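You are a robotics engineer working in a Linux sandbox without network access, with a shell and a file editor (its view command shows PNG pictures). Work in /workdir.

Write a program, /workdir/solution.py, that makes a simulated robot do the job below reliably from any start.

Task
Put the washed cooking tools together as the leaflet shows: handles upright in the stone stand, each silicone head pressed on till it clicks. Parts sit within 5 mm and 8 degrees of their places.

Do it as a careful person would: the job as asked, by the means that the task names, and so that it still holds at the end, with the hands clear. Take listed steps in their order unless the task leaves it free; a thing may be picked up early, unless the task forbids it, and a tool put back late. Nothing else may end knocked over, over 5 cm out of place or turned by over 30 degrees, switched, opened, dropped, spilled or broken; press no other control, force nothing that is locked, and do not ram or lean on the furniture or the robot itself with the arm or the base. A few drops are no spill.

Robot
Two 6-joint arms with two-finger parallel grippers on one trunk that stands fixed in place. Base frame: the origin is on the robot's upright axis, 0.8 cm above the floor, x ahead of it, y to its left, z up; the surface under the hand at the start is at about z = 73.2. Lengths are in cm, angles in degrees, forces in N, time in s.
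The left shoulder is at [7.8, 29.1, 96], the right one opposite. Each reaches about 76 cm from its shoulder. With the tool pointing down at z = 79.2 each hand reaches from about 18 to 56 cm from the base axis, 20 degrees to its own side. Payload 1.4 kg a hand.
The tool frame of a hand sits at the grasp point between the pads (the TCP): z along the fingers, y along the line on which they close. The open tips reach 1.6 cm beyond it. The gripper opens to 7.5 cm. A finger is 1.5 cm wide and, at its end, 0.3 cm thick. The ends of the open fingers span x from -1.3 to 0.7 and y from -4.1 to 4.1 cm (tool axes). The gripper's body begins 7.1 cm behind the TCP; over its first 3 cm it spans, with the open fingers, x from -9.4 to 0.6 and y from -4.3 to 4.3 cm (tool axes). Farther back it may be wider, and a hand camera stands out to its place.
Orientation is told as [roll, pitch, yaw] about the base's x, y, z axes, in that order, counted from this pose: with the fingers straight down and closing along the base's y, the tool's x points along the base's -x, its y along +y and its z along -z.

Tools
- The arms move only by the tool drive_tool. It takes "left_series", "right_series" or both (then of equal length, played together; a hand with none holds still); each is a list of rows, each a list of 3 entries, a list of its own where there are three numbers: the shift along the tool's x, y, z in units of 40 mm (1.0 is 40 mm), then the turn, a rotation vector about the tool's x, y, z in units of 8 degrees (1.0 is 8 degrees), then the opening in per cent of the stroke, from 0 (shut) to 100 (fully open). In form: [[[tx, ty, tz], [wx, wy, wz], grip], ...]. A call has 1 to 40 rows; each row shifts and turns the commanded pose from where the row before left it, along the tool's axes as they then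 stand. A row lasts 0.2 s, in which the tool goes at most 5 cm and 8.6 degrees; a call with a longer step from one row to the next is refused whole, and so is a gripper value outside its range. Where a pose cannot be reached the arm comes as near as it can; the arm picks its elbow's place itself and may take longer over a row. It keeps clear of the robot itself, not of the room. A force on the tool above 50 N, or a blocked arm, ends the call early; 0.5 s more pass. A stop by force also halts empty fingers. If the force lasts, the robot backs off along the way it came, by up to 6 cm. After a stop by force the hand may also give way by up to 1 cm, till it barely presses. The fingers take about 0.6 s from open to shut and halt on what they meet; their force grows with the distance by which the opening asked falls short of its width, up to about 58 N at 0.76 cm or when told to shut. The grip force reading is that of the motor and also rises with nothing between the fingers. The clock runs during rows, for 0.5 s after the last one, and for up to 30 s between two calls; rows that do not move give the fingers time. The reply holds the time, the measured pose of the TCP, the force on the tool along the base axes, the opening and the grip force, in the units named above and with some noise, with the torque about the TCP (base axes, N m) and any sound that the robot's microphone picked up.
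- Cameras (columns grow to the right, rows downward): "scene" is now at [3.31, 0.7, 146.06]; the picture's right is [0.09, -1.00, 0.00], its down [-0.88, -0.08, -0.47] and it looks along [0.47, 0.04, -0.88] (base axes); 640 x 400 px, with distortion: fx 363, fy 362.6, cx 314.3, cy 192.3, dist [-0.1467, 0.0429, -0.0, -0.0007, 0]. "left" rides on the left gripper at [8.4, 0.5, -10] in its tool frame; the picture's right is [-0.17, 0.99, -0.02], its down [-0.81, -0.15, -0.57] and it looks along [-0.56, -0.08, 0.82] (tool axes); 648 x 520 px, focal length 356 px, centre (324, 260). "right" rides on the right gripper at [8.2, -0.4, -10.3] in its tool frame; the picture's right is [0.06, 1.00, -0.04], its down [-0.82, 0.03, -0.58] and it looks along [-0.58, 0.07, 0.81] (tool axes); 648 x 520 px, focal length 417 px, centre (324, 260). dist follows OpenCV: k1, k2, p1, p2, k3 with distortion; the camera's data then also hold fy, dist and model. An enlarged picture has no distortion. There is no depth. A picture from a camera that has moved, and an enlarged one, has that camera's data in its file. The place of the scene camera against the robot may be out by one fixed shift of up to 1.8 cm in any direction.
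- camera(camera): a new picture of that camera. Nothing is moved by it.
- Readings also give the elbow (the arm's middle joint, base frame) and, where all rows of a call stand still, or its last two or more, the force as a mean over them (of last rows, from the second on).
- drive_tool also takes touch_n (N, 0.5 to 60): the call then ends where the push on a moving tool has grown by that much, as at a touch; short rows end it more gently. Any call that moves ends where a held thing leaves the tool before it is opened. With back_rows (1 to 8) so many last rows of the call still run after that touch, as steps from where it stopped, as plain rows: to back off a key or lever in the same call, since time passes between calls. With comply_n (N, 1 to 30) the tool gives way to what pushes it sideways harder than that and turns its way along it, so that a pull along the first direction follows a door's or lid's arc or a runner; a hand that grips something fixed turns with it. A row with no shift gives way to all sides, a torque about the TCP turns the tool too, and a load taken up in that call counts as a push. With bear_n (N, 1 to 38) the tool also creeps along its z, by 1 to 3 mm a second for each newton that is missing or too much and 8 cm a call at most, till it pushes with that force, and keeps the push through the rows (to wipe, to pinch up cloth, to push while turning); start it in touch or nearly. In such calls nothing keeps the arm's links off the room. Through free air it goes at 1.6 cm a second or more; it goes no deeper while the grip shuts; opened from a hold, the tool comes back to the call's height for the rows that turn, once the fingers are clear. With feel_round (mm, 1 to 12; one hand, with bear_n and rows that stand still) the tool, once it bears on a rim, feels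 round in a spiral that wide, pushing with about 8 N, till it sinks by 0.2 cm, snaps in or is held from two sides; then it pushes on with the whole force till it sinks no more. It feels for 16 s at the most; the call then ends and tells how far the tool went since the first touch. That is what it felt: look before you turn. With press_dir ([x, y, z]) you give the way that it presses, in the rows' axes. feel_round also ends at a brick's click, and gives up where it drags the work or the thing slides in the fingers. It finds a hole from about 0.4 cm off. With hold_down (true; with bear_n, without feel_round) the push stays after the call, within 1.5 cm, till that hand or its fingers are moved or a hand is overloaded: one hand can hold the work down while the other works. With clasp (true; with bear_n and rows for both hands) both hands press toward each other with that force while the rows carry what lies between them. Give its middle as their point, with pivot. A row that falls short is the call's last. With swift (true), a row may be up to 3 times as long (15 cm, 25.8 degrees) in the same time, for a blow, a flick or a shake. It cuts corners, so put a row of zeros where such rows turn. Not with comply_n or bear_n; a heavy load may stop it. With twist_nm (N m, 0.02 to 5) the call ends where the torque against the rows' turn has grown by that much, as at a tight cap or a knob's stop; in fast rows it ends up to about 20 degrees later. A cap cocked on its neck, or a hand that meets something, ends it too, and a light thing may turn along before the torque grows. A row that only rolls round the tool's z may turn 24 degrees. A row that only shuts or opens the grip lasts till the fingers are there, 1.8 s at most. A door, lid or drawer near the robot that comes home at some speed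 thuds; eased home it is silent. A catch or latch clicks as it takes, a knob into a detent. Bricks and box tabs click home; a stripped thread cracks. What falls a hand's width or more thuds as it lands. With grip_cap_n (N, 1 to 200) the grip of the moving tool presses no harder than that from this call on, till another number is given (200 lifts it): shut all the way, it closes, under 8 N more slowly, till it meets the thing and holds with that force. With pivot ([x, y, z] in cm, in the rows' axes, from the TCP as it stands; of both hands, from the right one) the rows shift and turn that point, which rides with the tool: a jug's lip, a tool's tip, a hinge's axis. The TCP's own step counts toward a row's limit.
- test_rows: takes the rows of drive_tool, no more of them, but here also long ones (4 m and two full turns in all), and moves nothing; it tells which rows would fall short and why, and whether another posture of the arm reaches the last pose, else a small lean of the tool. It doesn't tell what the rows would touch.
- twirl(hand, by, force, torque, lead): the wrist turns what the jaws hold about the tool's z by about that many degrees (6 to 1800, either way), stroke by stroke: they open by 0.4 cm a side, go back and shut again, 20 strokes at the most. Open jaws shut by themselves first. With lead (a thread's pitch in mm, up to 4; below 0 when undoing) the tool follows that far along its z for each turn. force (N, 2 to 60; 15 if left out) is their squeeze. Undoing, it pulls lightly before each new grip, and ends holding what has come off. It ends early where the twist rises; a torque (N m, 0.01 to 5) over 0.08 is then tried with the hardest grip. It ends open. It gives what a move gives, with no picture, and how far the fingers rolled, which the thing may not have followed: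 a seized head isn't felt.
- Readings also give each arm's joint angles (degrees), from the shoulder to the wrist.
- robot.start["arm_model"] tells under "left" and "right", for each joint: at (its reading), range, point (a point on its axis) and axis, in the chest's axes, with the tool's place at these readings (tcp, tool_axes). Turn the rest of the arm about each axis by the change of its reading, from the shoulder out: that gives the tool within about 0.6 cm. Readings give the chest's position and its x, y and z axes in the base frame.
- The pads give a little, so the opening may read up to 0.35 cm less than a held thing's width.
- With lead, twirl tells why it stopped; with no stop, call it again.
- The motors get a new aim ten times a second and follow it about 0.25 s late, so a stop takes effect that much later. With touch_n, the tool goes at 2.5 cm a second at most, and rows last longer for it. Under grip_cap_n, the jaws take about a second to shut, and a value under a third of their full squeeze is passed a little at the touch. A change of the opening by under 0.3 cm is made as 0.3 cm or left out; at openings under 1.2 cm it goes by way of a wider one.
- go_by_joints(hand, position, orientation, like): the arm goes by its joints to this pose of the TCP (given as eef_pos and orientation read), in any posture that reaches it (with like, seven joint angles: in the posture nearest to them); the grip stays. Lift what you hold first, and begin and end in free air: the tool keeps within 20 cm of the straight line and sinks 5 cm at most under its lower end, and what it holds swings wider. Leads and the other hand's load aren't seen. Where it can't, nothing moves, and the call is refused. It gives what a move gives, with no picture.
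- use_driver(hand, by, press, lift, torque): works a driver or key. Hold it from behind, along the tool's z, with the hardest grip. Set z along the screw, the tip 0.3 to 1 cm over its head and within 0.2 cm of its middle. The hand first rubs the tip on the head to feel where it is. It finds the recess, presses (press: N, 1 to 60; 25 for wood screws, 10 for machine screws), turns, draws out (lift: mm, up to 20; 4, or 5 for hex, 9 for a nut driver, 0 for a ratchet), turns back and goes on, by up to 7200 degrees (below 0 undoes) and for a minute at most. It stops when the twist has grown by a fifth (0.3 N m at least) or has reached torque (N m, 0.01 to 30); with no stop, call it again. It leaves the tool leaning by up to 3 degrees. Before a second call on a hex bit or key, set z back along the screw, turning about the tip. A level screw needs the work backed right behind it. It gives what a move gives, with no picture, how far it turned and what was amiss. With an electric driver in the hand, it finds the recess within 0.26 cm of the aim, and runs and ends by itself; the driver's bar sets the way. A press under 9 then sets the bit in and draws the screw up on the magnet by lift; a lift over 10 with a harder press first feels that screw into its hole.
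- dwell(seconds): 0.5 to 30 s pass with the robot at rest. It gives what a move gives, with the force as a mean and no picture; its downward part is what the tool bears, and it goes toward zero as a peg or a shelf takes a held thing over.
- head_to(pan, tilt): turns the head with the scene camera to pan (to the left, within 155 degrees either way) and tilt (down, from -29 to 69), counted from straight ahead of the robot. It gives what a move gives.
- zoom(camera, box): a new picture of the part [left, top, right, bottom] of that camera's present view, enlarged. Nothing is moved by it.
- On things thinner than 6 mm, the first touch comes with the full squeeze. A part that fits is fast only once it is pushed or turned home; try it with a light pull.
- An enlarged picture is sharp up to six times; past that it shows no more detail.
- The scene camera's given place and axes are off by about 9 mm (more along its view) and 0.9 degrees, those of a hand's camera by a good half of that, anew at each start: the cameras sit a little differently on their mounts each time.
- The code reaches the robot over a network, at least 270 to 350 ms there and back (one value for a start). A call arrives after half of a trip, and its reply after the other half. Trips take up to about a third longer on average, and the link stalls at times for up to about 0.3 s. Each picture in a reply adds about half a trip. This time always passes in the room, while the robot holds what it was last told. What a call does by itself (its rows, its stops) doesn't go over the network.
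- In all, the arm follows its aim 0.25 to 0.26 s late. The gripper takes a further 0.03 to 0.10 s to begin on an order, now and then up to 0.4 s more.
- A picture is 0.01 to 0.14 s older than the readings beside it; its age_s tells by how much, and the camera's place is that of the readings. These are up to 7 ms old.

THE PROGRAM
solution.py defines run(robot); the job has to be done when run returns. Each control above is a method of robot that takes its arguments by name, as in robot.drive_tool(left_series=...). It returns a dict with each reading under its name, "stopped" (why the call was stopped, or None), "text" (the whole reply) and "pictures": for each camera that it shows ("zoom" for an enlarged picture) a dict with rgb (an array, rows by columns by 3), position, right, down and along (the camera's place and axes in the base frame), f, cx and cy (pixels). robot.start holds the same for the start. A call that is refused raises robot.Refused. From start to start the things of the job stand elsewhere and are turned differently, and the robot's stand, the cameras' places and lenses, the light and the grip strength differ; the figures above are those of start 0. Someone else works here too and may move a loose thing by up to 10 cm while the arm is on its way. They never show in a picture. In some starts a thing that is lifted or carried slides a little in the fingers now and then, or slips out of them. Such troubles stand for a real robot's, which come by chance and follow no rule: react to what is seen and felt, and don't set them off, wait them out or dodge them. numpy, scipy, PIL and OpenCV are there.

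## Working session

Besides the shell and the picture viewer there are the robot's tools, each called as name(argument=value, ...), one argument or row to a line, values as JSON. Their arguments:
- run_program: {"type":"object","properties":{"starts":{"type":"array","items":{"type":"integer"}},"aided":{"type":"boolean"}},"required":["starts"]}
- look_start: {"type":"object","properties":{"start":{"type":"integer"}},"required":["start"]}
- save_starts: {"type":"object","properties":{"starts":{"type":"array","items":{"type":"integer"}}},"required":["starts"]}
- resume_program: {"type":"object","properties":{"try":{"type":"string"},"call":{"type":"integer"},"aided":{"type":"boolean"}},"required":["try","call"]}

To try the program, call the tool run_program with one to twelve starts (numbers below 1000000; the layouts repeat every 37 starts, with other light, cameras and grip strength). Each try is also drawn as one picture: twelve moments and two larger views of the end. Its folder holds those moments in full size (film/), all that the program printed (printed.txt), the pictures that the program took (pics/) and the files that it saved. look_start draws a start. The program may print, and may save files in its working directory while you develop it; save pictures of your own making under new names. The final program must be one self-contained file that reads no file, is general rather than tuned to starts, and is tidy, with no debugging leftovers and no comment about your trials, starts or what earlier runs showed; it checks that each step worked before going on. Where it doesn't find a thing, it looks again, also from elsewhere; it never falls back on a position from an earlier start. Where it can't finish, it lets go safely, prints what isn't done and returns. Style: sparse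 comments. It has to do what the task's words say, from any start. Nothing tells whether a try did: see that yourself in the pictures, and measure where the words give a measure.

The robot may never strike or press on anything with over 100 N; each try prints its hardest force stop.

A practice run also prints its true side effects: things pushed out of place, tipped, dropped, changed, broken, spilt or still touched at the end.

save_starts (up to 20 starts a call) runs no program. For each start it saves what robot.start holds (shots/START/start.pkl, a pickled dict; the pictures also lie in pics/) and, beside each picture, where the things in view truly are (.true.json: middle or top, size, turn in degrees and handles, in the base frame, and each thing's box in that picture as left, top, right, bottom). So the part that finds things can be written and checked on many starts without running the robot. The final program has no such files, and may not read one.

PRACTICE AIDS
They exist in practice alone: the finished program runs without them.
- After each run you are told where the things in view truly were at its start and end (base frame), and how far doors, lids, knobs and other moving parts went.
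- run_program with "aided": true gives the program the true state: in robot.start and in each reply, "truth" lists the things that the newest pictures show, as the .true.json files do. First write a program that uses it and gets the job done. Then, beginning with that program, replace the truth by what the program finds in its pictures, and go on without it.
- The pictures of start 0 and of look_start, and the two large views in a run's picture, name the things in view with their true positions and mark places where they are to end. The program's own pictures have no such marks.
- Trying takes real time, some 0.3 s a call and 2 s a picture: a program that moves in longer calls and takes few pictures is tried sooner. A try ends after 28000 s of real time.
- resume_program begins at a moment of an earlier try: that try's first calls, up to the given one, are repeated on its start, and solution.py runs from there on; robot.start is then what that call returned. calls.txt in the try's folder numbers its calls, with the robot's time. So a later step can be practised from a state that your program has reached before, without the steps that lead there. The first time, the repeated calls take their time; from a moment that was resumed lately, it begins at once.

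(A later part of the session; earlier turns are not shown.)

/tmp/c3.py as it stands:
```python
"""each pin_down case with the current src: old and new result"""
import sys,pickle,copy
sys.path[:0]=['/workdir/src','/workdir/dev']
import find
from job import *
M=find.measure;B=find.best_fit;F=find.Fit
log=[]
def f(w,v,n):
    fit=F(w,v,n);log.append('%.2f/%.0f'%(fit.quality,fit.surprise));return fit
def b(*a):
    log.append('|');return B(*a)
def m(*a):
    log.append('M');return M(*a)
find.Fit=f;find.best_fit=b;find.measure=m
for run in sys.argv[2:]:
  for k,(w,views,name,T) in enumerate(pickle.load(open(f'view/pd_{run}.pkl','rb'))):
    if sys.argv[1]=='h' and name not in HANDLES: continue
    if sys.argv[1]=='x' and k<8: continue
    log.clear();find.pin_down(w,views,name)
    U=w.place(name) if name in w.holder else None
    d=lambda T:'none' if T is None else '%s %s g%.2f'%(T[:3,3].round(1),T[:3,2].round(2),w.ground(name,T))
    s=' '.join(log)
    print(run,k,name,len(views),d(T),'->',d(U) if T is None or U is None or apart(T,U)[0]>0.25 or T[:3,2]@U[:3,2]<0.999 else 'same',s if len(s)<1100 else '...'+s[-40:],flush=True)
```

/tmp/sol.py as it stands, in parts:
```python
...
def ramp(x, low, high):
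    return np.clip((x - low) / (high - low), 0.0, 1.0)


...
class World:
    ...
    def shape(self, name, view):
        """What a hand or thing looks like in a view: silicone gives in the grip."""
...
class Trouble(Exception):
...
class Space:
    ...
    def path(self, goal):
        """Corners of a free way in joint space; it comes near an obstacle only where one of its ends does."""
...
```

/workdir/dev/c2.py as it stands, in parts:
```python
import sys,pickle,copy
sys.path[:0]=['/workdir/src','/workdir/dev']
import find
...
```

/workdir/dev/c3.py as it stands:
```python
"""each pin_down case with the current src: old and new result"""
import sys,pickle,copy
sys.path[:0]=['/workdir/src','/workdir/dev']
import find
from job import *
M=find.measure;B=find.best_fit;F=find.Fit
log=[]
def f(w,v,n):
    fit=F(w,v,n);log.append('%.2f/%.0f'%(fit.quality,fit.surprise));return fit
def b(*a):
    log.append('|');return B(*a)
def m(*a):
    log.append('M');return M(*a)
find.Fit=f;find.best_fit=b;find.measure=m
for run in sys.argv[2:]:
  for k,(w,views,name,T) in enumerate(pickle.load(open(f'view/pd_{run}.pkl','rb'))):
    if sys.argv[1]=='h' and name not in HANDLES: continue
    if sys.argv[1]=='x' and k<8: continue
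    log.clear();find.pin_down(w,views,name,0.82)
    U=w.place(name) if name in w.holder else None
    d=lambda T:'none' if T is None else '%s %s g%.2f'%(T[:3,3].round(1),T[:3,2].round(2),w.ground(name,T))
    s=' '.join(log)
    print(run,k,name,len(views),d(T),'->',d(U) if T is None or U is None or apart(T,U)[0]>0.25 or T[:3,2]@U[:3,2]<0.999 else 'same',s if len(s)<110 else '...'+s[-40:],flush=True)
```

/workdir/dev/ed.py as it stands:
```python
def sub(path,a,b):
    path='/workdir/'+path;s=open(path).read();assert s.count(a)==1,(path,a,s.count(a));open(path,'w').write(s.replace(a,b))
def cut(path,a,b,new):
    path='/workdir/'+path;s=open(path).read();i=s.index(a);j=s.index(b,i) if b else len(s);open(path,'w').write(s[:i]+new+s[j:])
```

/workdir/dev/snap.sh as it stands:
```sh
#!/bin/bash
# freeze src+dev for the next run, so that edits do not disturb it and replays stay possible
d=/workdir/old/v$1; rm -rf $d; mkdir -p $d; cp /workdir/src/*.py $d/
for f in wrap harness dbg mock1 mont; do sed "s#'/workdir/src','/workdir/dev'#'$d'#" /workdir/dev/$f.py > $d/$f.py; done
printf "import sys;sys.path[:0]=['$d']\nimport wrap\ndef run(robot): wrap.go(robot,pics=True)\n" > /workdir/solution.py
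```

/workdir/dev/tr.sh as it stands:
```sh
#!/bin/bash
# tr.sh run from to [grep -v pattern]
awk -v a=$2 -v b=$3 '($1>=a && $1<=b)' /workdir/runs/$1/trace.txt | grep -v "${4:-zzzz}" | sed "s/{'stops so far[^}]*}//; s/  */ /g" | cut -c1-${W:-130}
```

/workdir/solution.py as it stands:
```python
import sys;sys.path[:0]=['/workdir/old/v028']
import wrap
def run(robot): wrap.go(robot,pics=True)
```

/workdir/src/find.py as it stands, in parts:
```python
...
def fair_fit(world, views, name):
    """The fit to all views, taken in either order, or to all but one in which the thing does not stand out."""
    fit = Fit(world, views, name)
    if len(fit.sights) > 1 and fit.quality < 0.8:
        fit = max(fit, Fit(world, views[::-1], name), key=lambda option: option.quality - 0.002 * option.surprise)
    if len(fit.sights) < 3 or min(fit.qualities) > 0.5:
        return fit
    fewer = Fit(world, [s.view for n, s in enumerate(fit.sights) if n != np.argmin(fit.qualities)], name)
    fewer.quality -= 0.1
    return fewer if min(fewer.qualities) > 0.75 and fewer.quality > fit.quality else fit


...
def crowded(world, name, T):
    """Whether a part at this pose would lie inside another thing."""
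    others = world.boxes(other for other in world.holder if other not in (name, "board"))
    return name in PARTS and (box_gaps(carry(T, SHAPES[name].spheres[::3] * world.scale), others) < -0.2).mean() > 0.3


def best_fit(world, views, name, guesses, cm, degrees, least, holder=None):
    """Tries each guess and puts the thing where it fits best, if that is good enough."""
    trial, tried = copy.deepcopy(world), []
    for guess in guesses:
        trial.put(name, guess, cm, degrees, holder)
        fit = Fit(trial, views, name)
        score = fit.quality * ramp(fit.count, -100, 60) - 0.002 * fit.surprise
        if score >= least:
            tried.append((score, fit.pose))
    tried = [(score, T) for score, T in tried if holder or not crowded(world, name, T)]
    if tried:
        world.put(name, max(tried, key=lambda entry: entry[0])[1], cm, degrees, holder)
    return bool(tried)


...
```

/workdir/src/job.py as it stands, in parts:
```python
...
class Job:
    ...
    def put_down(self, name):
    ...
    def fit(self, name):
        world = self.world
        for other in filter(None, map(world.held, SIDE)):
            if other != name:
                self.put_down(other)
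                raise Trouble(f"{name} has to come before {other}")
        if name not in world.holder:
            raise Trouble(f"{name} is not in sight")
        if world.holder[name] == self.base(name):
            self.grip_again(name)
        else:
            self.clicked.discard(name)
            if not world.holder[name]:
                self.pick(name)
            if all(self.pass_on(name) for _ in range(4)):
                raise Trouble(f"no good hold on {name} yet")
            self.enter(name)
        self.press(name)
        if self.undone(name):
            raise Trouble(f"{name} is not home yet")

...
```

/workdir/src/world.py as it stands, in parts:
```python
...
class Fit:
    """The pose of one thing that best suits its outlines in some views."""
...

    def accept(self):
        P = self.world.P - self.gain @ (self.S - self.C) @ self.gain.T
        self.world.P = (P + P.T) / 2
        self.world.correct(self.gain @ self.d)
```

```bash
cd /workdir && cat /tmp/o/*.txt | grep -c '^O'; echo "reverse better"; cat /tmp/o/*.txt | grep '^O' | awk '($7-0.002*$8)-($5-0.002*$6)>0.06 && $7>0.7' | cut -c12- | head -70; echo "forward better count";  cat /tmp/o/*.txt | grep '^O' | awk '($7-0.002*$8)-($5-0.002*$6)<-0.06 && $5>0.7' | wc -l
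```

```text
2103
reverse better
85 blue right 0.68 39 0.77 22 0.60 7.6 [0.82 0.65 0.54] [0.71 0.74 0.84]
89 handle4 left 0.60 11 0.86 15 0.49 4.4 [0.84 0.7  0.38] [0.77 0.75 0.97]
89 handle4 left 0.59 17 0.87 15 0.69 5.4 [0.86 0.7  0.35] [0.8  0.76 0.97]
89 handle4 left 0.62 35 0.88 12 0.84 7.3 [0.86 0.69 0.44] [0.8  0.77 0.98]
89 handle4 left 0.48 16 0.84 12 1.21 8.8 [0.74 0.29 0.39] [0.67 0.83 0.97]
89 handle4 left 0.47 10 0.85 11 1.19 8.8 [0.73 0.27 0.38] [0.69 0.84 0.97]
89 handle4 left 0.56 26 0.84 10 0.63 3.8 [0.66 0.63 0.39] [0.68 0.85 0.96]
89 handle1 left 0.73 48 0.82 4 1.17 9.2 [0.84 0.95 0.48] [0.66 0.96 0.88]
89 handle1 left 0.71 34 0.81 4 1.13 9.5 [0.8  0.95 0.44] [0.65 0.96 0.86]
89 handle1 left 0.71 27 0.83 18 0.74 8.0 [0.82 0.93 0.45] [0.7  0.96 0.89]
89 handle1 left 0.70 19 0.81 22 1.18 10.3 [0.86 0.96 0.4 ] [0.62 0.98 0.88]
89 handle1 left 0.75 16 0.85 17 0.91 6.7 [0.86 0.94 0.52] [0.72 0.97 0.9 ]
89 handle1 left 0.65 9 0.88 17 1.27 8.6 [0.77 0.53 0.66] [0.8  0.86 0.94]
89 handle1 left 0.71 38 0.89 12 0.85 10.4 [0.8  0.56 0.76] [0.79 0.88 0.94]
89 handle1 left 0.79 44 0.82 13 0.56 3.7 [0.75 0.84 0.77] [0.78 0.79 0.86]
89 handle1 left 0.65 32 0.76 42 0.97 6.4 [0.82 0.73 0.46] [0.73 0.84 0.73]
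89 handle1 left 0.63 29 0.74 52 1.83 11.9 [0.81 0.7  0.45] [0.75 0.73 0.73]
91 handle2 left 0.80 19 0.87 0 0.78 8.4 [0.67 0.94] [0.82 0.92]
92 yellow None 0.60 14 0.77 36 1.28 18.5 [0.   0.   0.   0.91 0.72] [0.96 0.81 0.69 0.82 0.69]
92 board None 0.85 93 0.85 16 0.19 0.4 [0.99 0.94 0.92 0.61 0.82] [1.   0.93 0.89 0.61 0.83]
92 handle3 left 0.61 13 0.88 12 0.65 4.9 [0.79 0.65 0.41] [0.81 0.82 0.99]
92 handle3 left 0.61 12 0.88 12 0.63 5.0 [0.79 0.63 0.43] [0.82 0.81 0.98]
92 handle3 left 0.68 18 0.88 11 0.07 2.4 [0.83 0.85 0.39] [0.83 0.83 0.98]
92 handle3 left 0.68 17 0.91 5 0.57 4.7 [0.83 0.99 0.38] [0.83 0.98 0.94]
92 handle3 left 0.68 15 0.90 5 0.56 4.9 [0.84 0.99 0.37] [0.83 0.99 0.93]
92 handle3 left 0.64 9 0.92 22 0.45 4.7 [0.9  0.98 0.35] [0.89 1.   0.92]
93 handle3 left 0.80 3 0.90 1 0.07 0.8 [0.72 0.85] [0.98 0.86]
93 handle3 left 0.80 3 0.91 1 0.08 0.8 [0.71 0.86] [0.98 0.86]
94 handle1 left 0.86 2 0.95 1 0.48 3.4 [0.81 1.  ] [0.93 1.  ]
94 handle1 left 0.93 76 0.98 14 0.58 1.0 [0.78 0.98 0.99] [0.96 1.   0.98]
94 blue left 0.60 83 0.82 2 1.76 8.7 [0.65 0.27 0.86] [0.38 0.93 0.86]
94 blue left 0.37 14 0.80 18 1.38 18.8 [0.83 0.19 0.36] [0.43 0.92 0.85]
94 blue left 0.38 27 0.81 2 1.50 17.0 [0.81 0.23 0.33] [0.36 0.91 0.86]
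94 blue left 0.30 7 0.83 1 2.21 26.0 [0.6  0.16 0.27] [0.44 0.92 0.86]
94 blue left 0.49 62 0.82 2 1.67 10.3 [0.64 0.26 0.64] [0.36 0.92 0.89]
94 blue left 0.38 11 0.83 1 1.35 18.9 [0.87 0.16 0.38] [0.41 0.94 0.87]
94 blue left 0.61 44 0.80 2 1.66 11.1 [0.65 0.26 0.84] [0.36 0.9  0.83]
94 blue left 0.54 18 0.81 3 1.43 18.5 [0.89 0.2  0.66] [0.39 0.92 0.82]
94 blue left 0.38 31 0.82 2 1.53 15.1 [0.73 0.23 0.37] [0.33 0.95 0.83]
94 blue left 0.38 7 0.83 1 1.47 18.6 [1.   0.2  0.34] [0.4  0.95 0.85]
94 blue left 0.37 30 0.86 2 1.55 15.4 [0.74 0.21 0.36] [0.46 0.95 0.9 ]
94 blue left 0.39 11 0.85 1 1.44 19.1 [0.92 0.19 0.38] [0.48 0.94 0.88]
94 blue left 0.32 37 0.84 1 1.52 14.8 [0.68 0.24 0.25] [0.42 0.92 0.89]
94 blue left 0.30 16 0.84 1 1.60 14.8 [0.71 0.19 0.25] [0.4  0.91 0.89]
94 blue left 0.41 7 0.84 1 1.39 19.3 [0.98 0.2  0.39] [0.44 0.94 0.88]
94 blue left 0.30 36 0.86 2 1.51 14.4 [0.62 0.26 0.22] [0.36 0.96 0.94]
94 blue left 0.38 25 0.85 2 1.46 17.8 [0.7  0.21 0.38] [0.35 0.96 0.93]
94 blue left 0.44 5 0.87 2 1.40 19.5 [0.93 0.17 0.45] [0.35 0.97 0.94]
94 blue left 0.29 36 0.87 2 1.56 13.6 [0.65 0.22 0.22] [0.41 0.9  0.98]
94 blue left 0.32 24 0.89 2 1.40 17.4 [0.72 0.17 0.28] [0.41 0.94 0.99]
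94 blue left 0.43 6 0.87 2 1.46 19.6 [0.94 0.19 0.43] [0.41 0.9  0.99]
94 blue left 0.30 18 0.82 0 1.49 15.0 [0.72 0.25 0.2 ] [0.44 0.91 0.87]
94 blue left 0.38 8 0.82 0 1.52 19.4 [0.98 0.19 0.34] [0.47 0.9  0.85]
95 handle4 left 0.88 67 0.89 11 0.49 2.0 [0.81 0.85 0.98] [0.79 0.88 0.99]
95 handle3 left 0.68 24 0.85 20 0.69 5.0 [0.86 0.24 0.88] [0.69 0.9  0.93]
95 handle3 left 0.68 22 0.84 20 0.71 5.1 [0.84 0.25 0.89] [0.67 0.9  0.93]
95 handle3 left 0.63 15 0.83 25 0.57 4.7 [0.82 0.31 0.74] [0.77 0.93 0.8 ]
95 handle3 left 0.62 11 0.82 22 0.54 4.7 [0.85 0.23 0.76] [0.75 0.93 0.8 ]
95 handle2 left 0.62 17 0.78 4 0.66 4.4 [0.63 0.62] [0.69 0.86]
95 handle2 left 0.65 36 0.86 34 0.67 3.9 [0.78 0.44 0.7 ] [0.68 1.   0.93]
95 handle2 left 0.64 31 0.85 32 0.67 4.2 [0.77 0.42 0.71] [0.67 0.98 0.92]
95 handle1 left 0.46 6 0.74 3 0.94 6.3 [0.54 0.38] [0.61 0.86]
95 handle1 left 0.66 16 0.82 7 0.45 7.7 [0.72 0.46 0.74] [0.69 0.85 0.9 ]
95 handle1 left 0.65 11 0.83 10 0.50 8.9 [0.7  0.44 0.74] [0.69 0.91 0.9 ]
95 handle1 left 0.79 25 0.82 9 0.75 5.1 [0.65 0.85 0.86] [0.69 0.87 0.88]
95 handle1 left 0.74 17 0.84 12 0.45 2.8 [0.75 0.53 0.84] [0.75 0.86 0.89]
95 handle1 left 0.73 17 0.84 16 0.44 2.8 [0.74 0.53 0.84] [0.76 0.85 0.9 ]
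95 yellow right 0.79 11 0.87 1 0.19 5.4 [0.87 0.64] [0.98 0.62]
95 yellow right 0.76 10 0.84 1 0.20 5.6 [0.86 0.57] [0.98 0.59]
97 handle2 left 0.76 16 0.84 17 0.55 4.0 [0.8  0.52 0.89] [0.71 0.9  0.91]
forward better count
6
```

```bash
cd /workdir && cat /tmp/o/*.txt | grep '^O' | awk '($7-0.002*$8)-($5-0.002*$6)<-0.06 && $5>0.7' | cut -c12-; cat /tmp/o/*.txt | grep '^O' | awk '($7-0.002*$8)-($5-0.002*$6)>0.06 && $7>0.7' | cut -c12- | tail -n +71; echo both poor;  cat /tmp/o/*.txt | grep '^O' | awk '$7<0.75 && $5<0.75 && ($4=="left"||$4=="right")' | cut -c12- | head -40
```

```text
89 handle4 left 0.85 10 0.64 27 0.89 6.3 [0.94 0.66 0.92] [0.4  0.87 0.84]
89 handle1 left 0.73 37 0.63 17 0.97 1.6 [0.76 0.72 0.72] [0.46 0.71 0.7 ]
90 yellow right 0.78 2 0.72 4 0.07 0.3 [0.91 0.97 0.6 ] [0.73 0.95 0.58]
94 handle4 None 0.94 3 0.81 29 0.29 0.6 [1.   0.99 0.82 1.   0.92] [1.   0.98 0.44 1.   0.8 ]
98 handle2 left 0.87 6 0.58 43 1.16 7.5 [0.83 0.91 0.92] [0.4  0.64 0.87]
99 handle4 None 0.88 3 0.45 28 3.32 5.8 [1.   0.98 0.82 0.99 0.7 ] [0.   0.   1.   0.28 0.46]
97 handle2 left 0.76 16 0.84 17 0.53 4.0 [0.8  0.54 0.88] [0.71 0.91 0.91]
97 handle3 right 0.66 27 0.80 27 3.33 1.5 [0.76 0.44 0.73] [0.75 0.71 0.92]
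97 board None 0.70 39 0.77 30 0.30 0.4 [0.71 0.69] [0.79 0.76]
98 handle4 left 0.66 23 0.81 1 1.20 7.4 [0.64 0.69] [0.76 0.85]
98 handle4 left 0.73 34 0.82 2 0.70 3.6 [0.62 0.87] [0.79 0.86]
98 handle4 left 0.59 14 0.79 1 1.14 7.4 [0.64 0.53] [0.76 0.83]
98 handle2 stand 0.78 21 0.88 10 0.98 1.3 [0.76 0.85 0.76] [0.77 0.88 0.97]
99 handle4 left 0.90 84 0.92 5 0.47 1.1 [0.91 0.88 0.92] [0.95 0.89 0.94]
both poor
85 handle3 left 0.74 7 0.74 7 0.02 0.5 [0.59 0.77] [0.59 0.77]
85 handle3 left 0.74 7 0.74 7 0.02 0.2 [0.59 0.77] [0.59 0.77]
85 blue right 0.69 12 0.71 29 0.34 2.7 [0.67 0.73] [0.73 0.69]
89 handle1 left 0.63 29 0.74 52 1.83 11.9 [0.81 0.7  0.45] [0.75 0.73 0.73]
89 handle1 left 0.73 37 0.63 17 0.97 1.6 [0.76 0.72 0.72] [0.46 0.71 0.7 ]
92 handle1 right 0.73 4 0.72 4 0.00 0.0 [0.6 1. ] [0.6 1. ]
92 handle1 right 0.72 4 0.72 4 0.00 0.1 [0.6 1. ] [0.59 1.  ]
92 handle1 right 0.72 3 0.72 3 0.00 0.2 [0.59 1.  ] [0.6 1. ]
95 handle1 left 0.46 6 0.74 3 0.94 6.3 [0.54 0.38] [0.61 0.86]
95 handle1 left 0.45 6 0.54 2 1.34 9.1 [0.52 0.39] [0.59 0.51]
95 handle1 left 0.45 5 0.54 1 1.34 9.0 [0.51 0.39] [0.59 0.5 ]
97 handle3 right 0.71 9 0.71 9 0.01 0.0 [0.67 0.72 0.76] [0.66 0.71 0.78]
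97 handle3 right 0.71 8 0.71 10 0.06 0.5 [0.67 0.71 0.77] [0.65 0.7  0.78]
97 handle3 right 0.72 7 0.71 7 0.25 0.5 [0.65 0.76 0.75] [0.68 0.7  0.76]
97 handle3 right 0.71 6 0.72 6 0.01 0.1 [0.66 0.75 0.73] [0.66 0.76 0.76]
97 handle3 right 0.73 6 0.71 7 0.25 0.3 [0.65 0.76 0.78] [0.68 0.7  0.75]
97 handle3 right 0.73 6 0.71 8 0.29 0.5 [0.67 0.76 0.75] [0.66 0.71 0.78]
98 handle2 left 0.68 11 0.65 11 0.03 0.5 [0.61 0.85] [0.58 0.83]
98 handle2 left 0.65 7 0.68 8 0.04 0.3 [0.58 0.84] [0.6  0.88]
98 handle2 left 0.67 6 0.66 5 0.77 5.5 [0.61 0.81] [0.59 0.83]
99 blue right 0.66 8 0.67 9 0.02 0.3 [0.61 0.71] [0.61 0.73]
99 blue right 0.68 9 0.68 7 0.02 1.0 [0.63 0.72] [0.64 0.72]
99 blue right 0.70 4 0.66 6 0.41 3.8 [0.7  0.71] [0.59 0.72]
```

```bash
cd /workdir && W=150 sh dev/tr.sh 028_start97 125 215 "LEAN\|AT stand\|fit stand\|fit [pgybl]\| \. " | head -70; ls runs/028_start97/fits | grep -E "^01[5-7].*handle3"
```

```text
 125 259 fit handle 1 s119:0.96 S0
 125 259 fit handle 3 s119:0.95 S0
 125 259 fit handle 4 s119:0.98 S0
 126 261 TAKE left handle 3 w3.5/90d
 129 264 fit handle 3 l164:0.99 s158:0.98 S1
 132 267 fit handle 3 l164:0.99 s142:0.96 S1
 139 277 GRIP width 1.78 read 1.66 force 51
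 142 279 fit handle 3 l108:0.89 s138:0.87 S25
 142 279 HOLD [ 0.15 -0.04 0.44] [-0.2 1.7 0.3]
 142 279 PASS_ON handle 3
 144 286 TAKE right handle 3 w14.6/30d
 148 291 fit handle 3 l108:0.85 s141:0.74 r158:0.98 S14
 148 291 HOLD [ 0.25 -0.02 0.33] [-0.5 1.8 -0.3]
 153 296 fit handle 3 l106:0.88 s138:0.80 r164:0.78 S8
 153 296 HOLD [ 0.22 -0. 0.32] [-0.2 1.9 -0.3]
 160 307 GRIP width 1.80 read 1.66 force 51
 165 310 fit handle 3 r129:0.65 s111:0.71 l147:0.81 S19
 165 310 fit handle 3 r128:0.66 s113:0.72 l145:0.81 S18
 165 310 fit handle 3 r143:0.76 s121:0.44 l156:0.73 S27
 165 310 fit handle 3 r152:0.66 l155:0.74 S16
 165 310 SEARCH_HAND handle 3
 166 316 WATCH left
 170 320 fit handle 3 l105:0.67 r127:0.72 s81:0.76 S9
 170 320 fit handle 3 l105:0.67 r124:0.71 s85:0.77 S8
 170 320 fit handle 3 l108:0.65 r123:0.76 s84:0.75 S7
 170 320 fit handle 3 l108:0.66 r124:0.75 s85:0.73 S6
 170 320 fit handle 3 l110:0.65 r125:0.76 s86:0.78 S6
 170 320 fit handle 3 l107:0.67 r121:0.76 s84:0.75 S6
 170 320 TROUBLE handle 3 has slid in the fingers
 170 320 WITHDRAW
 171 326 CATCH_UP
 175 326 fit handle 1 s48:0.42 S1
 175 326 fit handle 1 s50:0.48 S2
 175 326 fit handle 1 s56:0.39 S1
 175 326 fit handle 2 s25:0.99 s25:0.99 s23:0.95 S4
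 175 326 fit handle 4 S0
 175 326 FIND_PARTS ['handle 1']
 188 355 fit handle 1 s102:0.97 l133:0.99 l151:0.98 l148:1.00 S5
 188 355 PASS_ON handle 3
 188 355 ENTER handle 3
 190 373 AT board [ 46.4 -18.82 73.5 ] 18.8
 191 379 WATCH left
 195 383 fit handle 3 r109:0.82 s109:0.97 l150:0.97 S10
 195 383 HOLD [-0.58 -0.01 -0.04] [0. 0.2 0.2]
 195 383 MISS handle 3 [-0.29 -0.48 4.75] [-0.9 1.1 2.4] doubt 0.044
 203 390 fit handle 3 r117:0.81 s101:0.96 l152:0.91 S5
 203 390 HOLD [-0.51 -0.01 -0.13] [-0.3 0.6 -0.1]
 203 390 MISS handle 3 [ 0.06 -0.04 3.58] [-0.2 -0.1 0.2] doubt 0.039
 213 400 fit handle 3 r115:0.82 s56:0.91 l87:0.93 S5
 213 400 HOLD [-0.54 -0.01 -0.09] [-0.3 0.5 -0.3]
 213 400 MISS handle 3 [0.02 0.01 2.11] [-0.2 -0.1 0.4] doubt 0.042
 213 400 PRESS handle 3
 215 404 STAND_UP handle 3
 215 404 LET_GO handle 3
0153_handle3.jpg
0165_handle3.jpg
0170_handle3.jpg
```

```bash
cd /workdir && python - <<'EOF'
import cv2,numpy as np
ims=[cv2.imread(f'runs/028_start97/fits/{n}.jpg') for n in ('0153_handle3','0170_handle3','0175_handle1')]
cv2.imwrite('view/m.png',np.vstack([cv2.resize(i,(1500,int(i.shape[0]*1500/i.shape[1]))) for i in ims]))
EOF
```

```text
(no output)
```

View /workdir/view/m.png

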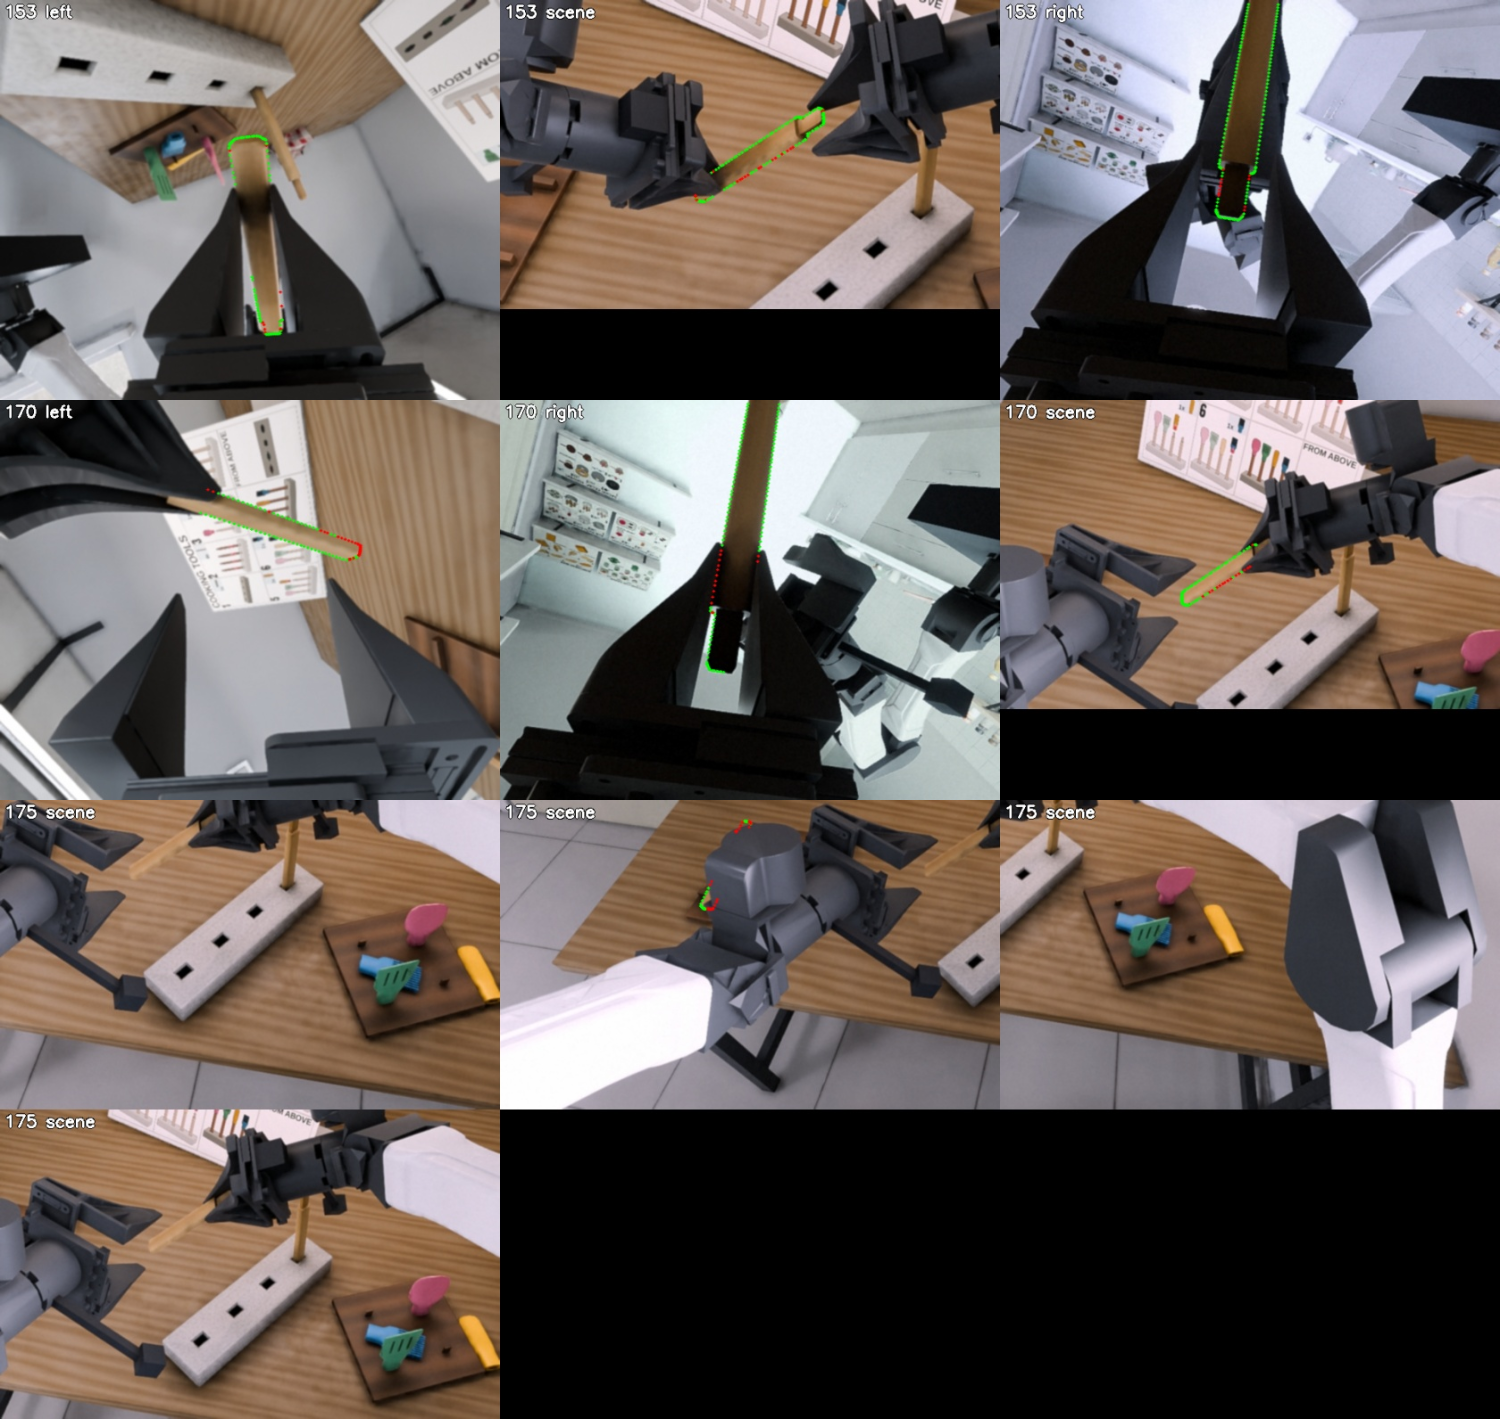

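```bash
cd /workdir && cat > /tmp/e4.py <<'EOF'
import sys; sys.path.insert(0,'/workdir/dev')
from ed import *
sub('src/find.py','''    if len(fit.sights) > 1 and fit.quality < 0.8:
        fit = max(fit, Fit(world, views[::-1], name), key=lambda option: option.quality - 0.002 * option.surprise)
''','''    if len(fit.sights) > 1 and fit.score() < 0.88:
        fit = max(fit, Fit(world, views[::-1], name), key=Fit.score)
''')
sub('src/find.py','''        score = fit.quality * ramp(fit.count, -100, 60) - 0.002 * fit.surprise
        if score >= least:
            tried.append((score, fit.pose))
    tried = [(score, T) for score, T in tried if holder or not crowded(world, name, T)]
''','''        if fit.score() >= least and (holder or not crowded(world, name, fit.pose)):
            tried.append((fit.score(), fit.pose))
''')
sub('src/world.py','''    def accept(self):''','''    def score(self):
        return self.quality * ramp(self.count, -100, 60) - 0.002 * self.surprise

    def accept(self):''')
sub('src/job.py','''        for other in filter(None, map(world.held, SIDE)):
            if other != name:
                self.put_down(other)
                raise Trouble(f"{name} has to come before {other}")
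''','''        for held in filter(None, map(world.held, SIDE)):
            self.baulks.append(self.grasp)
            if held != name or self.baulks.count(self.grasp) > 3:
                self.put_down(held)
                raise Trouble(f"{held} is laid down, to be taken up afresh")
''')
EOF
python /tmp/e4.py; W=150 sh dev/tr.sh 028_start93 590 645 "LEAN\|AT stand\|fit stand" | head -80
```

```text
 590 884 . r 20 [33.9 -2.6 95.4] lag [-0.22 0.37 -0.43 1.42 -1.01 -1.16] F [-1.3, -0.2, 1.2] g 2.52 GAP 5.2 1.7@19 1.7 
 590 884 WATCH left
 591 888 . l 14 [ 26.8 4.2 101.1] lag [ 0.69 0.08 -0.15 -0.44 0.26 0.58] F [2.3, 0.3, 1.4] g 7.5 GAP 5.9 4.7@13 4.7 
 594 888 fit blue r149:1.00 s133:0.97 l132:0.97 S11
 594 888 HOLD [ 0.31 -0.07 -0.23] [-5.3 -4. -7. ]
 594 888 fit handle 1 r74:0.94 s55:0.95 l116:0.95 S5
 594 888 MISS blue [-0.03 -0.01 4.76] [ 2.5 0.3 -1.4] doubt 0.044
 595 892 . r 5 [33.9 -2.6 93.4] lag [-0.14 0.14 -0.63 1.74 -0.62 -1.41] F [2.7, -1.7, -1.9] g 2.52 
 596 893 . r 1 [33.9 -2.6 93.5] lag [-0.29 0.25 -1.08 3.14 -0.78 -2.43] F [1.3, -0.3, -3.1] g 2.52 
 597 894 . r 3 [33.9 -2.5 93.4] lag [-0.07 0.01 -0.18 0.61 -0.06 -0.54] F [1.8, -0.9, -2.4] g 2.52 
 597 894 WATCH left
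 598 899 . l 20 [35.6 5.5 99.2] lag [-0.05 0.42 -0.34 0.31 -0.4 -0.55] F [-5.0, 1.3, -1.4] g 7.5 GAP 3.8 3.7@19 3.7 
 601 899 fit blue r151:1.00 s133:0.97 l147:0.99 S11
 601 899 HOLD [ 0.26 -0.07 -0.15] [-5.3 -3.7 -6.9]
 601 899 fit handle 1 r55:0.87 s35:1.00 l87:0.95 S5
 601 899 MISS blue [-0.03 -0.19 2.86] [ 0.3 -0.1 -0.1] doubt 0.031
 602 902 . r 1 [34. -2.6 93.5] lag [-0.17 0.13 -0.25 1. -0.05 -1.16] F [-1.4, 0.6, 0.1] g 2.52 
 603 903 . r 1 [33.9 -2.6 93.4] lag [-0.18 0.23 -0.32 1.12 -0.08 -1.18] F [0.5, 0.5, 0.7] g 2.52 
 604 904 . r 1 [33.9 -2.6 93.3] lag [-0.24 0.43 -0.56 1.42 -0.08 -1.6 ] F [-0.5, 0.2, 1.7] g 2.52 
 605 905 . r 1 [33.9 -2.7 93. ] lag [-0.24 0.39 -0.46 0.85 -0.16 -1.04] F [-3.8, 0.0, 3.2] g 2.52 
 606 906 . r 1 [34. -2.8 92.9] lag [-0.11 0.44 -0.61 1.15 0.2 -1.09] F [-2.3, 0.6, 1.9] g 2.52 
 607 908 . r 1 [33.9 -2.7 92.7] lag [-0.07 0.34 -0.36 0.35 0.22 -0.31] F [0.0, -0.8, 2.2] g 2.52 
 608 908 . r 1 [34. -2.6 92.4] lag [-0.13 0.16 -0.18 0.63 0.2 -0.57] F [-3.4, 0.7, 1.7] g 2.52 
 611 908 fit blue r146:0.99 s130:0.96 l143:0.99 S12
 611 908 HOLD [ 0.26 -0.08 -0.07] [-5.2 -3.9 -6.8]
 611 908 fit handle 1 r52:0.87 s35:1.00 l72:0.87 S4
 611 908 MISS blue [-0.01 -0.01 1.91] [-0.5 0.1 0.7] doubt 0.034
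 611 908 PRESS blue
 612 911 . r 1 [34. -2.6 92.2] lag [-0.13 0.23 -0.22 0.93 0.95 -0.87] F [-3.0, 0.8, 0.4] g 2.52 
 613 912 . r 1 [34.1 -2.6 92.2] lag [-0.06 -0.11 0.55 -0.27 2.03 0.06] F [-3.7, 0.8, 4.2] g 2.52 
 614 914 . r 1 [34. -2.6 92. ] lag [-0.2 0.16 -0.62 3.27 3.45 -1.71] F [2.8, -1.6, 3.3] g 2.52 
 615 915 . r 1 [34. -2.6 91.9] lag [-0.18 -0.04 0.4 0.6 4.07 -0.01] F [-3.4, 0.3, 5.5] g 2.52 
 616 916 . r 1 [34.1 -2.6 91.8] lag [-0.09 -0.1 0.59 0.74 5.21 -0.07] F [-2.8, 1.2, 5.4] g 2.52 
 617 917 . r 1 [33.9 -2.6 91.3] lag [-0.17 0.17 0.08 1.35 4.96 -0.67] F [3.2, 0.0, 4.3] g 2.49 
 618 918 . r 1 [34.1 -2.6 91.2] lag [-0.18 0.12 0.68 0.53 5.48 -0.17] F [-2.3, 0.8, 9.3] g 2.49 
 619 919 . r 1 [34.1 -2.6 91.1] lag [-0.19 0.05 0.61 1.3 6.89 -0.37] F [2.7, -1.8, 8.5] g 2.49 
 620 920 . r 1 [34. -2.6 91. ] lag [-0.27 0.09 0.58 1.45 8.05 -0.19] F [0.4, -0.8, 10.9] g 2.46 
 621 921 . r 1 [34. -2.6 91. ] lag [-0.21 0.19 0.59 1.6 9.06 -0.41] F [-1.1, 0.3, 12.4] g 2.46 
 622 922 . r 1 [34. -2.6 91. ] lag [-0.26 0.34 0.63 1.35 10.1 -0.02] F [0.4, -0.3, 11.6] g 2.44 
 623 923 . r 1 [34. -2.6 90.9] lag [-0.24 0.62 0.34 1.93 11.15 -0.29] F [-0.2, 1.4, 13.7] g 2.44 
 624 924 . r 1 [34. -2.6 90.8] lag [-0.27 0.73 0.24 2.27 12.2 -0.34] F [-1.3, 1.8, 17.2] g 2.44 
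 625 926 . r 1 [34.1 -2.6 90.7] lag [-0.2 0.52 0.62 1.95 13.4 -0.03] F [-1.3, 2.2, 18.9] g 2.44 
 626 926 . r 1 [34. -2.7 90.7] lag [-0.09 0.41 0.94 1. 14.58 1.08] F [0.7, 1.9, 17.7] g 2.41 
 627 928 . r 2 [34. -2.6 90.6] lag [-0.15 0.57 0.63 2.12 15.77 0.77] F [0.9, -0.1, 19.9] g 2.41 
 628 929 . r 2 [34. -2.6 90.6] lag [-0.19 0.7 0.39 2.88 17.01 0.22] F [1.7, 0.2, 19.8] g 2.41 
 629 930 . r 2 [34. -2.6 90.5] lag [-0.1 0.75 0.36 3.04 18.13 0.26] F [0.0, 1.9, 21.7] g 2.41 
 630 932 . r 2 [34. -2.6 90.4] lag [-0.12 0.75 0.43 2.85 19.24 0.67] F [-0.3, 1.7, 21.4] g 2.41 
 631 933 . r 1 [34.1 -2.7 90.4] lag [ 0.03 0.84 0.86 1.84 19.99 1.11] F [-1.3, 1.7, 23.8] g 2.41 
 632 936 . r 12 [34.1 -2.6 91.2] lag [-0.21 0.12 -0.15 1.42 0.41 -0.3 ] F [2.0, -1.1, -0.7] g 2.41 GAP -1.1 -1.2@7 -1.0 
 633 937 . r 2 [34.1 -2.5 91.2] lag [-0.19 -0.04 -0.14 0.84 0.12 -0.51] F [1.6, -1.6, 0.1] g 2.41 
 634 939 . r 2 [34.1 -2.4 91.2] lag [-0.13 0.18 -0.44 1.61 0.02 -1.32] F [3.9, -2.4, -2.6] g 2.41 
 634 939 STAND_UP blue
 635 940 . r 3 [33.9 -2.7 91.1] lag [-0.32 0.67 -1.21 3.48 -0.53 -2.7 ] F [2.1, -0.4, 0.3] g 2.41 
 636 942 . r 4 [34. -2.6 91.1] lag [-0.15 0.06 -0.18 1.28 0.05 -1.59] F [0.9, -0.8, 0.1] g 2.41 
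 637 943 . r 2 [34.1 -2.5 91.1] lag [-0.02 -0.14 0.18 -0.07 0.02 -0.11] F [-2.6, -1.3, 2.9] g 2.41 
 637 943 LET_GO blue
 638 945 . r 2 [34.1 -2.4 91.1] lag [-0.13 -0.16 0.08 0.83 0. -0.76] F [0.5, -0.7, 1.1] g 4.31 
 639 949 . r 16 [35.4 -5.7 91.8] lag [-0.24 -0.37 0.68 -0.57 0.34 0.12] F [-3.5, 2.6, 2.6] g 4.31 GAP 0.4 0.3@6 1.4 
 642 949 fit handle 1 r58:0.99 s26:1.00 l47:0.98 S26
 642 949 fit blue r164:1.00 s130:0.98 l152:1.00 S9
 642 949 MISS blue [ 0.01 -0. 0.77] [-0.5 -1.8 -0. ] doubt 0.036
 642 949 TROUBLE blue is not home yet
 642 949 WITHDRAW
 642 949 CATCH_UP
```

```bash
cd /workdir && sed -i 's/self.baulks.count(self.grasp) > 3/self.baulks.count(self.grasp) > 2/' src/job.py && export OMP_NUM_THREADS=1 && python dev/c3.py a 027_start85 026_start61 | cut -c1-200 && sh dev/snap.sh 029
```

```text
027_start85 0 handle 1 6 [59.1 28.3 76.2] [ 1.   -0.01  0.01] g1.65 -> same | 0.99/11 0.68/67 0.77/15 0.63/63 | 0.99/11 0.77/13 M 0.99/11
027_start85 1 handle 2 6 [59.3 34.5 76.1] [-0.93 -0.37 -0.04] g1.35 -> same | 0.99/6 0.90/252 0.80/9 0.60/36 | 0.98/5 0.80/9 M 0.99/4
027_start85 2 handle 3 6 [59.2 23.7 76.2] [-1.   -0.04 -0.01] g1.64 -> same | 0.96/7 0.65/72 0.79/12 0.60/62 | 0.96/7 0.79/12 M 0.97/7
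027_start85 3 handle 4 6 [61.  17.4 76. ] [-1.    0.09 -0.03] g1.30 -> same | 0.90/31 0.62/38 0.96/20 0.67/58 | 0.96/6 0.79/9 M 0.96/5
027_start85 4 pink 6 [ 56.8 -41.3  79.7] [0.01 0.   1.  ] g1.12 -> same | 0.98/8 0.99/14 0.21/13 0.17/18 0.23/8 0.99/14 M 0.98/8
027_start85 5 green 6 [ 48.1 -31.1  79.7] [0. 0. 1.] g1.13 -> same | 0.97/5 0.98/11 0.20/11 0.23/6 0.23/31 0.97/10 M 0.97/4
027_start85 6 yellow 6 [ 52.5 -41.2  75.4] [ 0.31 -0.94 -0.12] g0.97 -> same | 0.98/7 0.98/13 0.71/19 0.46/14 0.00/17 0.99/14 0.69/15 0.65/17 0.32/17 0.00/43 0.27/20 0.72/39 M 0.98/5
027_start85 7 blue 6 [ 46.4 -44.2  75.4] [ 0.03 -0.99 -0.13] g0.64 -> same | 0.99/16 0.99/21 0.55/8 0.00/13 0.00/11 0.98/25 0.59/12 0.61/11 0.23/13 0.44/17 0.43/10 0.53/15 M 0.99/14
027_start85 8 handle 4 6 [47.8 -4.9 74.5] [0.67 0.74 0.01] g0.01 -> [47.8 -4.9 74.5] [-0.67 -0.74 -0.  ] g0.07 | 0.80/35 0.70/28 0.78/11 0.63/37 | 0.68/7 0.84/9 M 0.94/8
027_start85 9 handle 4 6 [47.9 -4.9 74.3] [0.66 0.75 0.05] g-0.59 -> [47.9 -4.9 74.4] [-0.67 -0.74 -0.01] g-0.11 | 0.79/59 0.77/42 0.77/19 0.63/31 | 0.77/15 0.94/15 M 0.94/16
027_start85 10 handle 4 6 [47.9 -4.9 74.4] [-0.67 -0.74 -0.01] g-0.09 -> same | 0.94/13 0.71/26 0.79/10 0.67/20 | 0.95/9 0.77/12 M 0.94/9
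026_start61 0 handle 1 6 [44.9 23.8 76.4] [0.99 0.16 0.02] g1.95 -> same | 0.94/15 0.58/12 0.74/20 0.53/20 | 0.93/16 0.74/21 M 0.94/16
026_start61 1 handle 2 6 [44.4 28.1 76.5] [ 1.   -0.    0.01] g2.12 -> same | 0.97/10 0.67/37 0.73/26 0.52/41 | 0.97/8 0.74/19 M 0.97/8Traceback (most recent call last):
  File "/workdir/dev/c3.py", line 19, in <module>
    log.clear();find.pin_down(w,views,name,0.82)
                ~~~~~~~~~~~~~^^^^^^^^^^^^^^^^^^^
  File "/workdir/src/find.py", line 172, in pin_down
    if measure(world, views, name, least, 0.45):
       ~~~~~~~^^^^^^^^^^^^^^^^^^^^^^^^^^^^^^^^^
  File "/workdir/dev/c3.py", line 13, in m
    log.append('M');return M(*a)
                           ~^^^^
  File "/workdir/src/find.py", line 30, in measure
    fit = fair_fit(world, views, name)
  File "/workdir/src/find.py", line 21, in fair_fit
    fit = max(fit, Fit(world, views[::-1], name), key=Fit.score)
                                                      ^^^^^^^^^
AttributeError: 'function' object has no attribute 'score'
```

```bash
cd /workdir && sed -i 's/^find.Fit=f;/f.score=F.score;find.Fit=f;/' dev/c3.py && export OMP_NUM_THREADS=1 && python dev/c3.py h 026_start61 021_start15 | cut -c1-200 | head -12 && sh dev/snap.sh 029; cat solution.py
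```

```text
026_start61 0 handle 1 6 [44.9 23.8 76.4] [0.99 0.16 0.02] g1.95 -> same | 0.94/15 0.58/12 0.74/20 0.53/20 | 0.93/16 0.74/21 M 0.94/16
026_start61 1 handle 2 6 [44.4 28.1 76.5] [ 1.   -0.    0.01] g2.12 -> same | 0.97/10 0.67/37 0.73/26 0.52/41 | 0.97/8 0.74/19 M 0.97/8
026_start61 2 handle 3 6 [47.1 35.2 74.4] [-0.99  0.05  0.1 ] g-0.71 -> [45.7 35.9 76.4] [ 1.  -0.1 -0. ] g2.26 | 0.90/31 0.74/108 0.71/62 0.65/68 | 0.72/57 0.73/53 M 0.80/98 0.90/22
026_start61 3 handle 4 6 [45.8 32.3 76.6] [ 1.   -0.05 -0.01] g2.10 -> same | 0.93/9 0.59/60 0.75/11 0.63/175 | 0.93/4 0.75/5 M 0.93/4
026_start61 8 handle 3 6 none -> none .../33 | 0.57/47 0.61/104 M 0.54/40 0.78/34
026_start61 9 handle 3 5 none -> none ....00/42 0.00/116 0.00/111 0.00/44 0.24/53
026_start61 10 handle 3 5 none -> none ... 0.39/44 0.21/23 0.05/16 0.10/10 0.00/14
026_start61 11 handle 3 6 [45.3 36.1 76.4] [ 0.99 -0.1  -0.  ] g2.01 -> same | 0.95/4 0.73/36 0.74/10 0.65/19 | 0.95/4 0.73/7 M 0.95/4
021_start15 0 handle 1 6 [39.2 41.  76.5] [0.95 0.32 0.  ] g2.21 -> same | 0.97/8 0.67/27 0.78/9 0.57/15 | 0.97/7 0.78/7 M 0.96/7
021_start15 1 handle 2 6 [39.9 36.1 76.5] [0.97 0.25 0.  ] g2.28 -> same | 0.96/4 0.57/35 0.74/7 0.48/30 | 0.96/3 0.74/6 M 0.96/4
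021_start15 2 handle 3 6 [41.4 32.  76.4] [ 0.93  0.38 -0.  ] g2.21 -> none ...2/17 | 0.59/42 0.58/33 M 0.60/37 0.70/10
021_start15 3 handle 4 6 [41.  32.  76.9] [ 0.93  0.38 -0.01] g2.31 -> none ...26/20 | 0.58/54 0.43/39 M 0.74/40 0.56/8
import sys;sys.path[:0]=['/workdir/old/v029']
import wrap
def run(robot): wrap.go(robot,pics=True)
```

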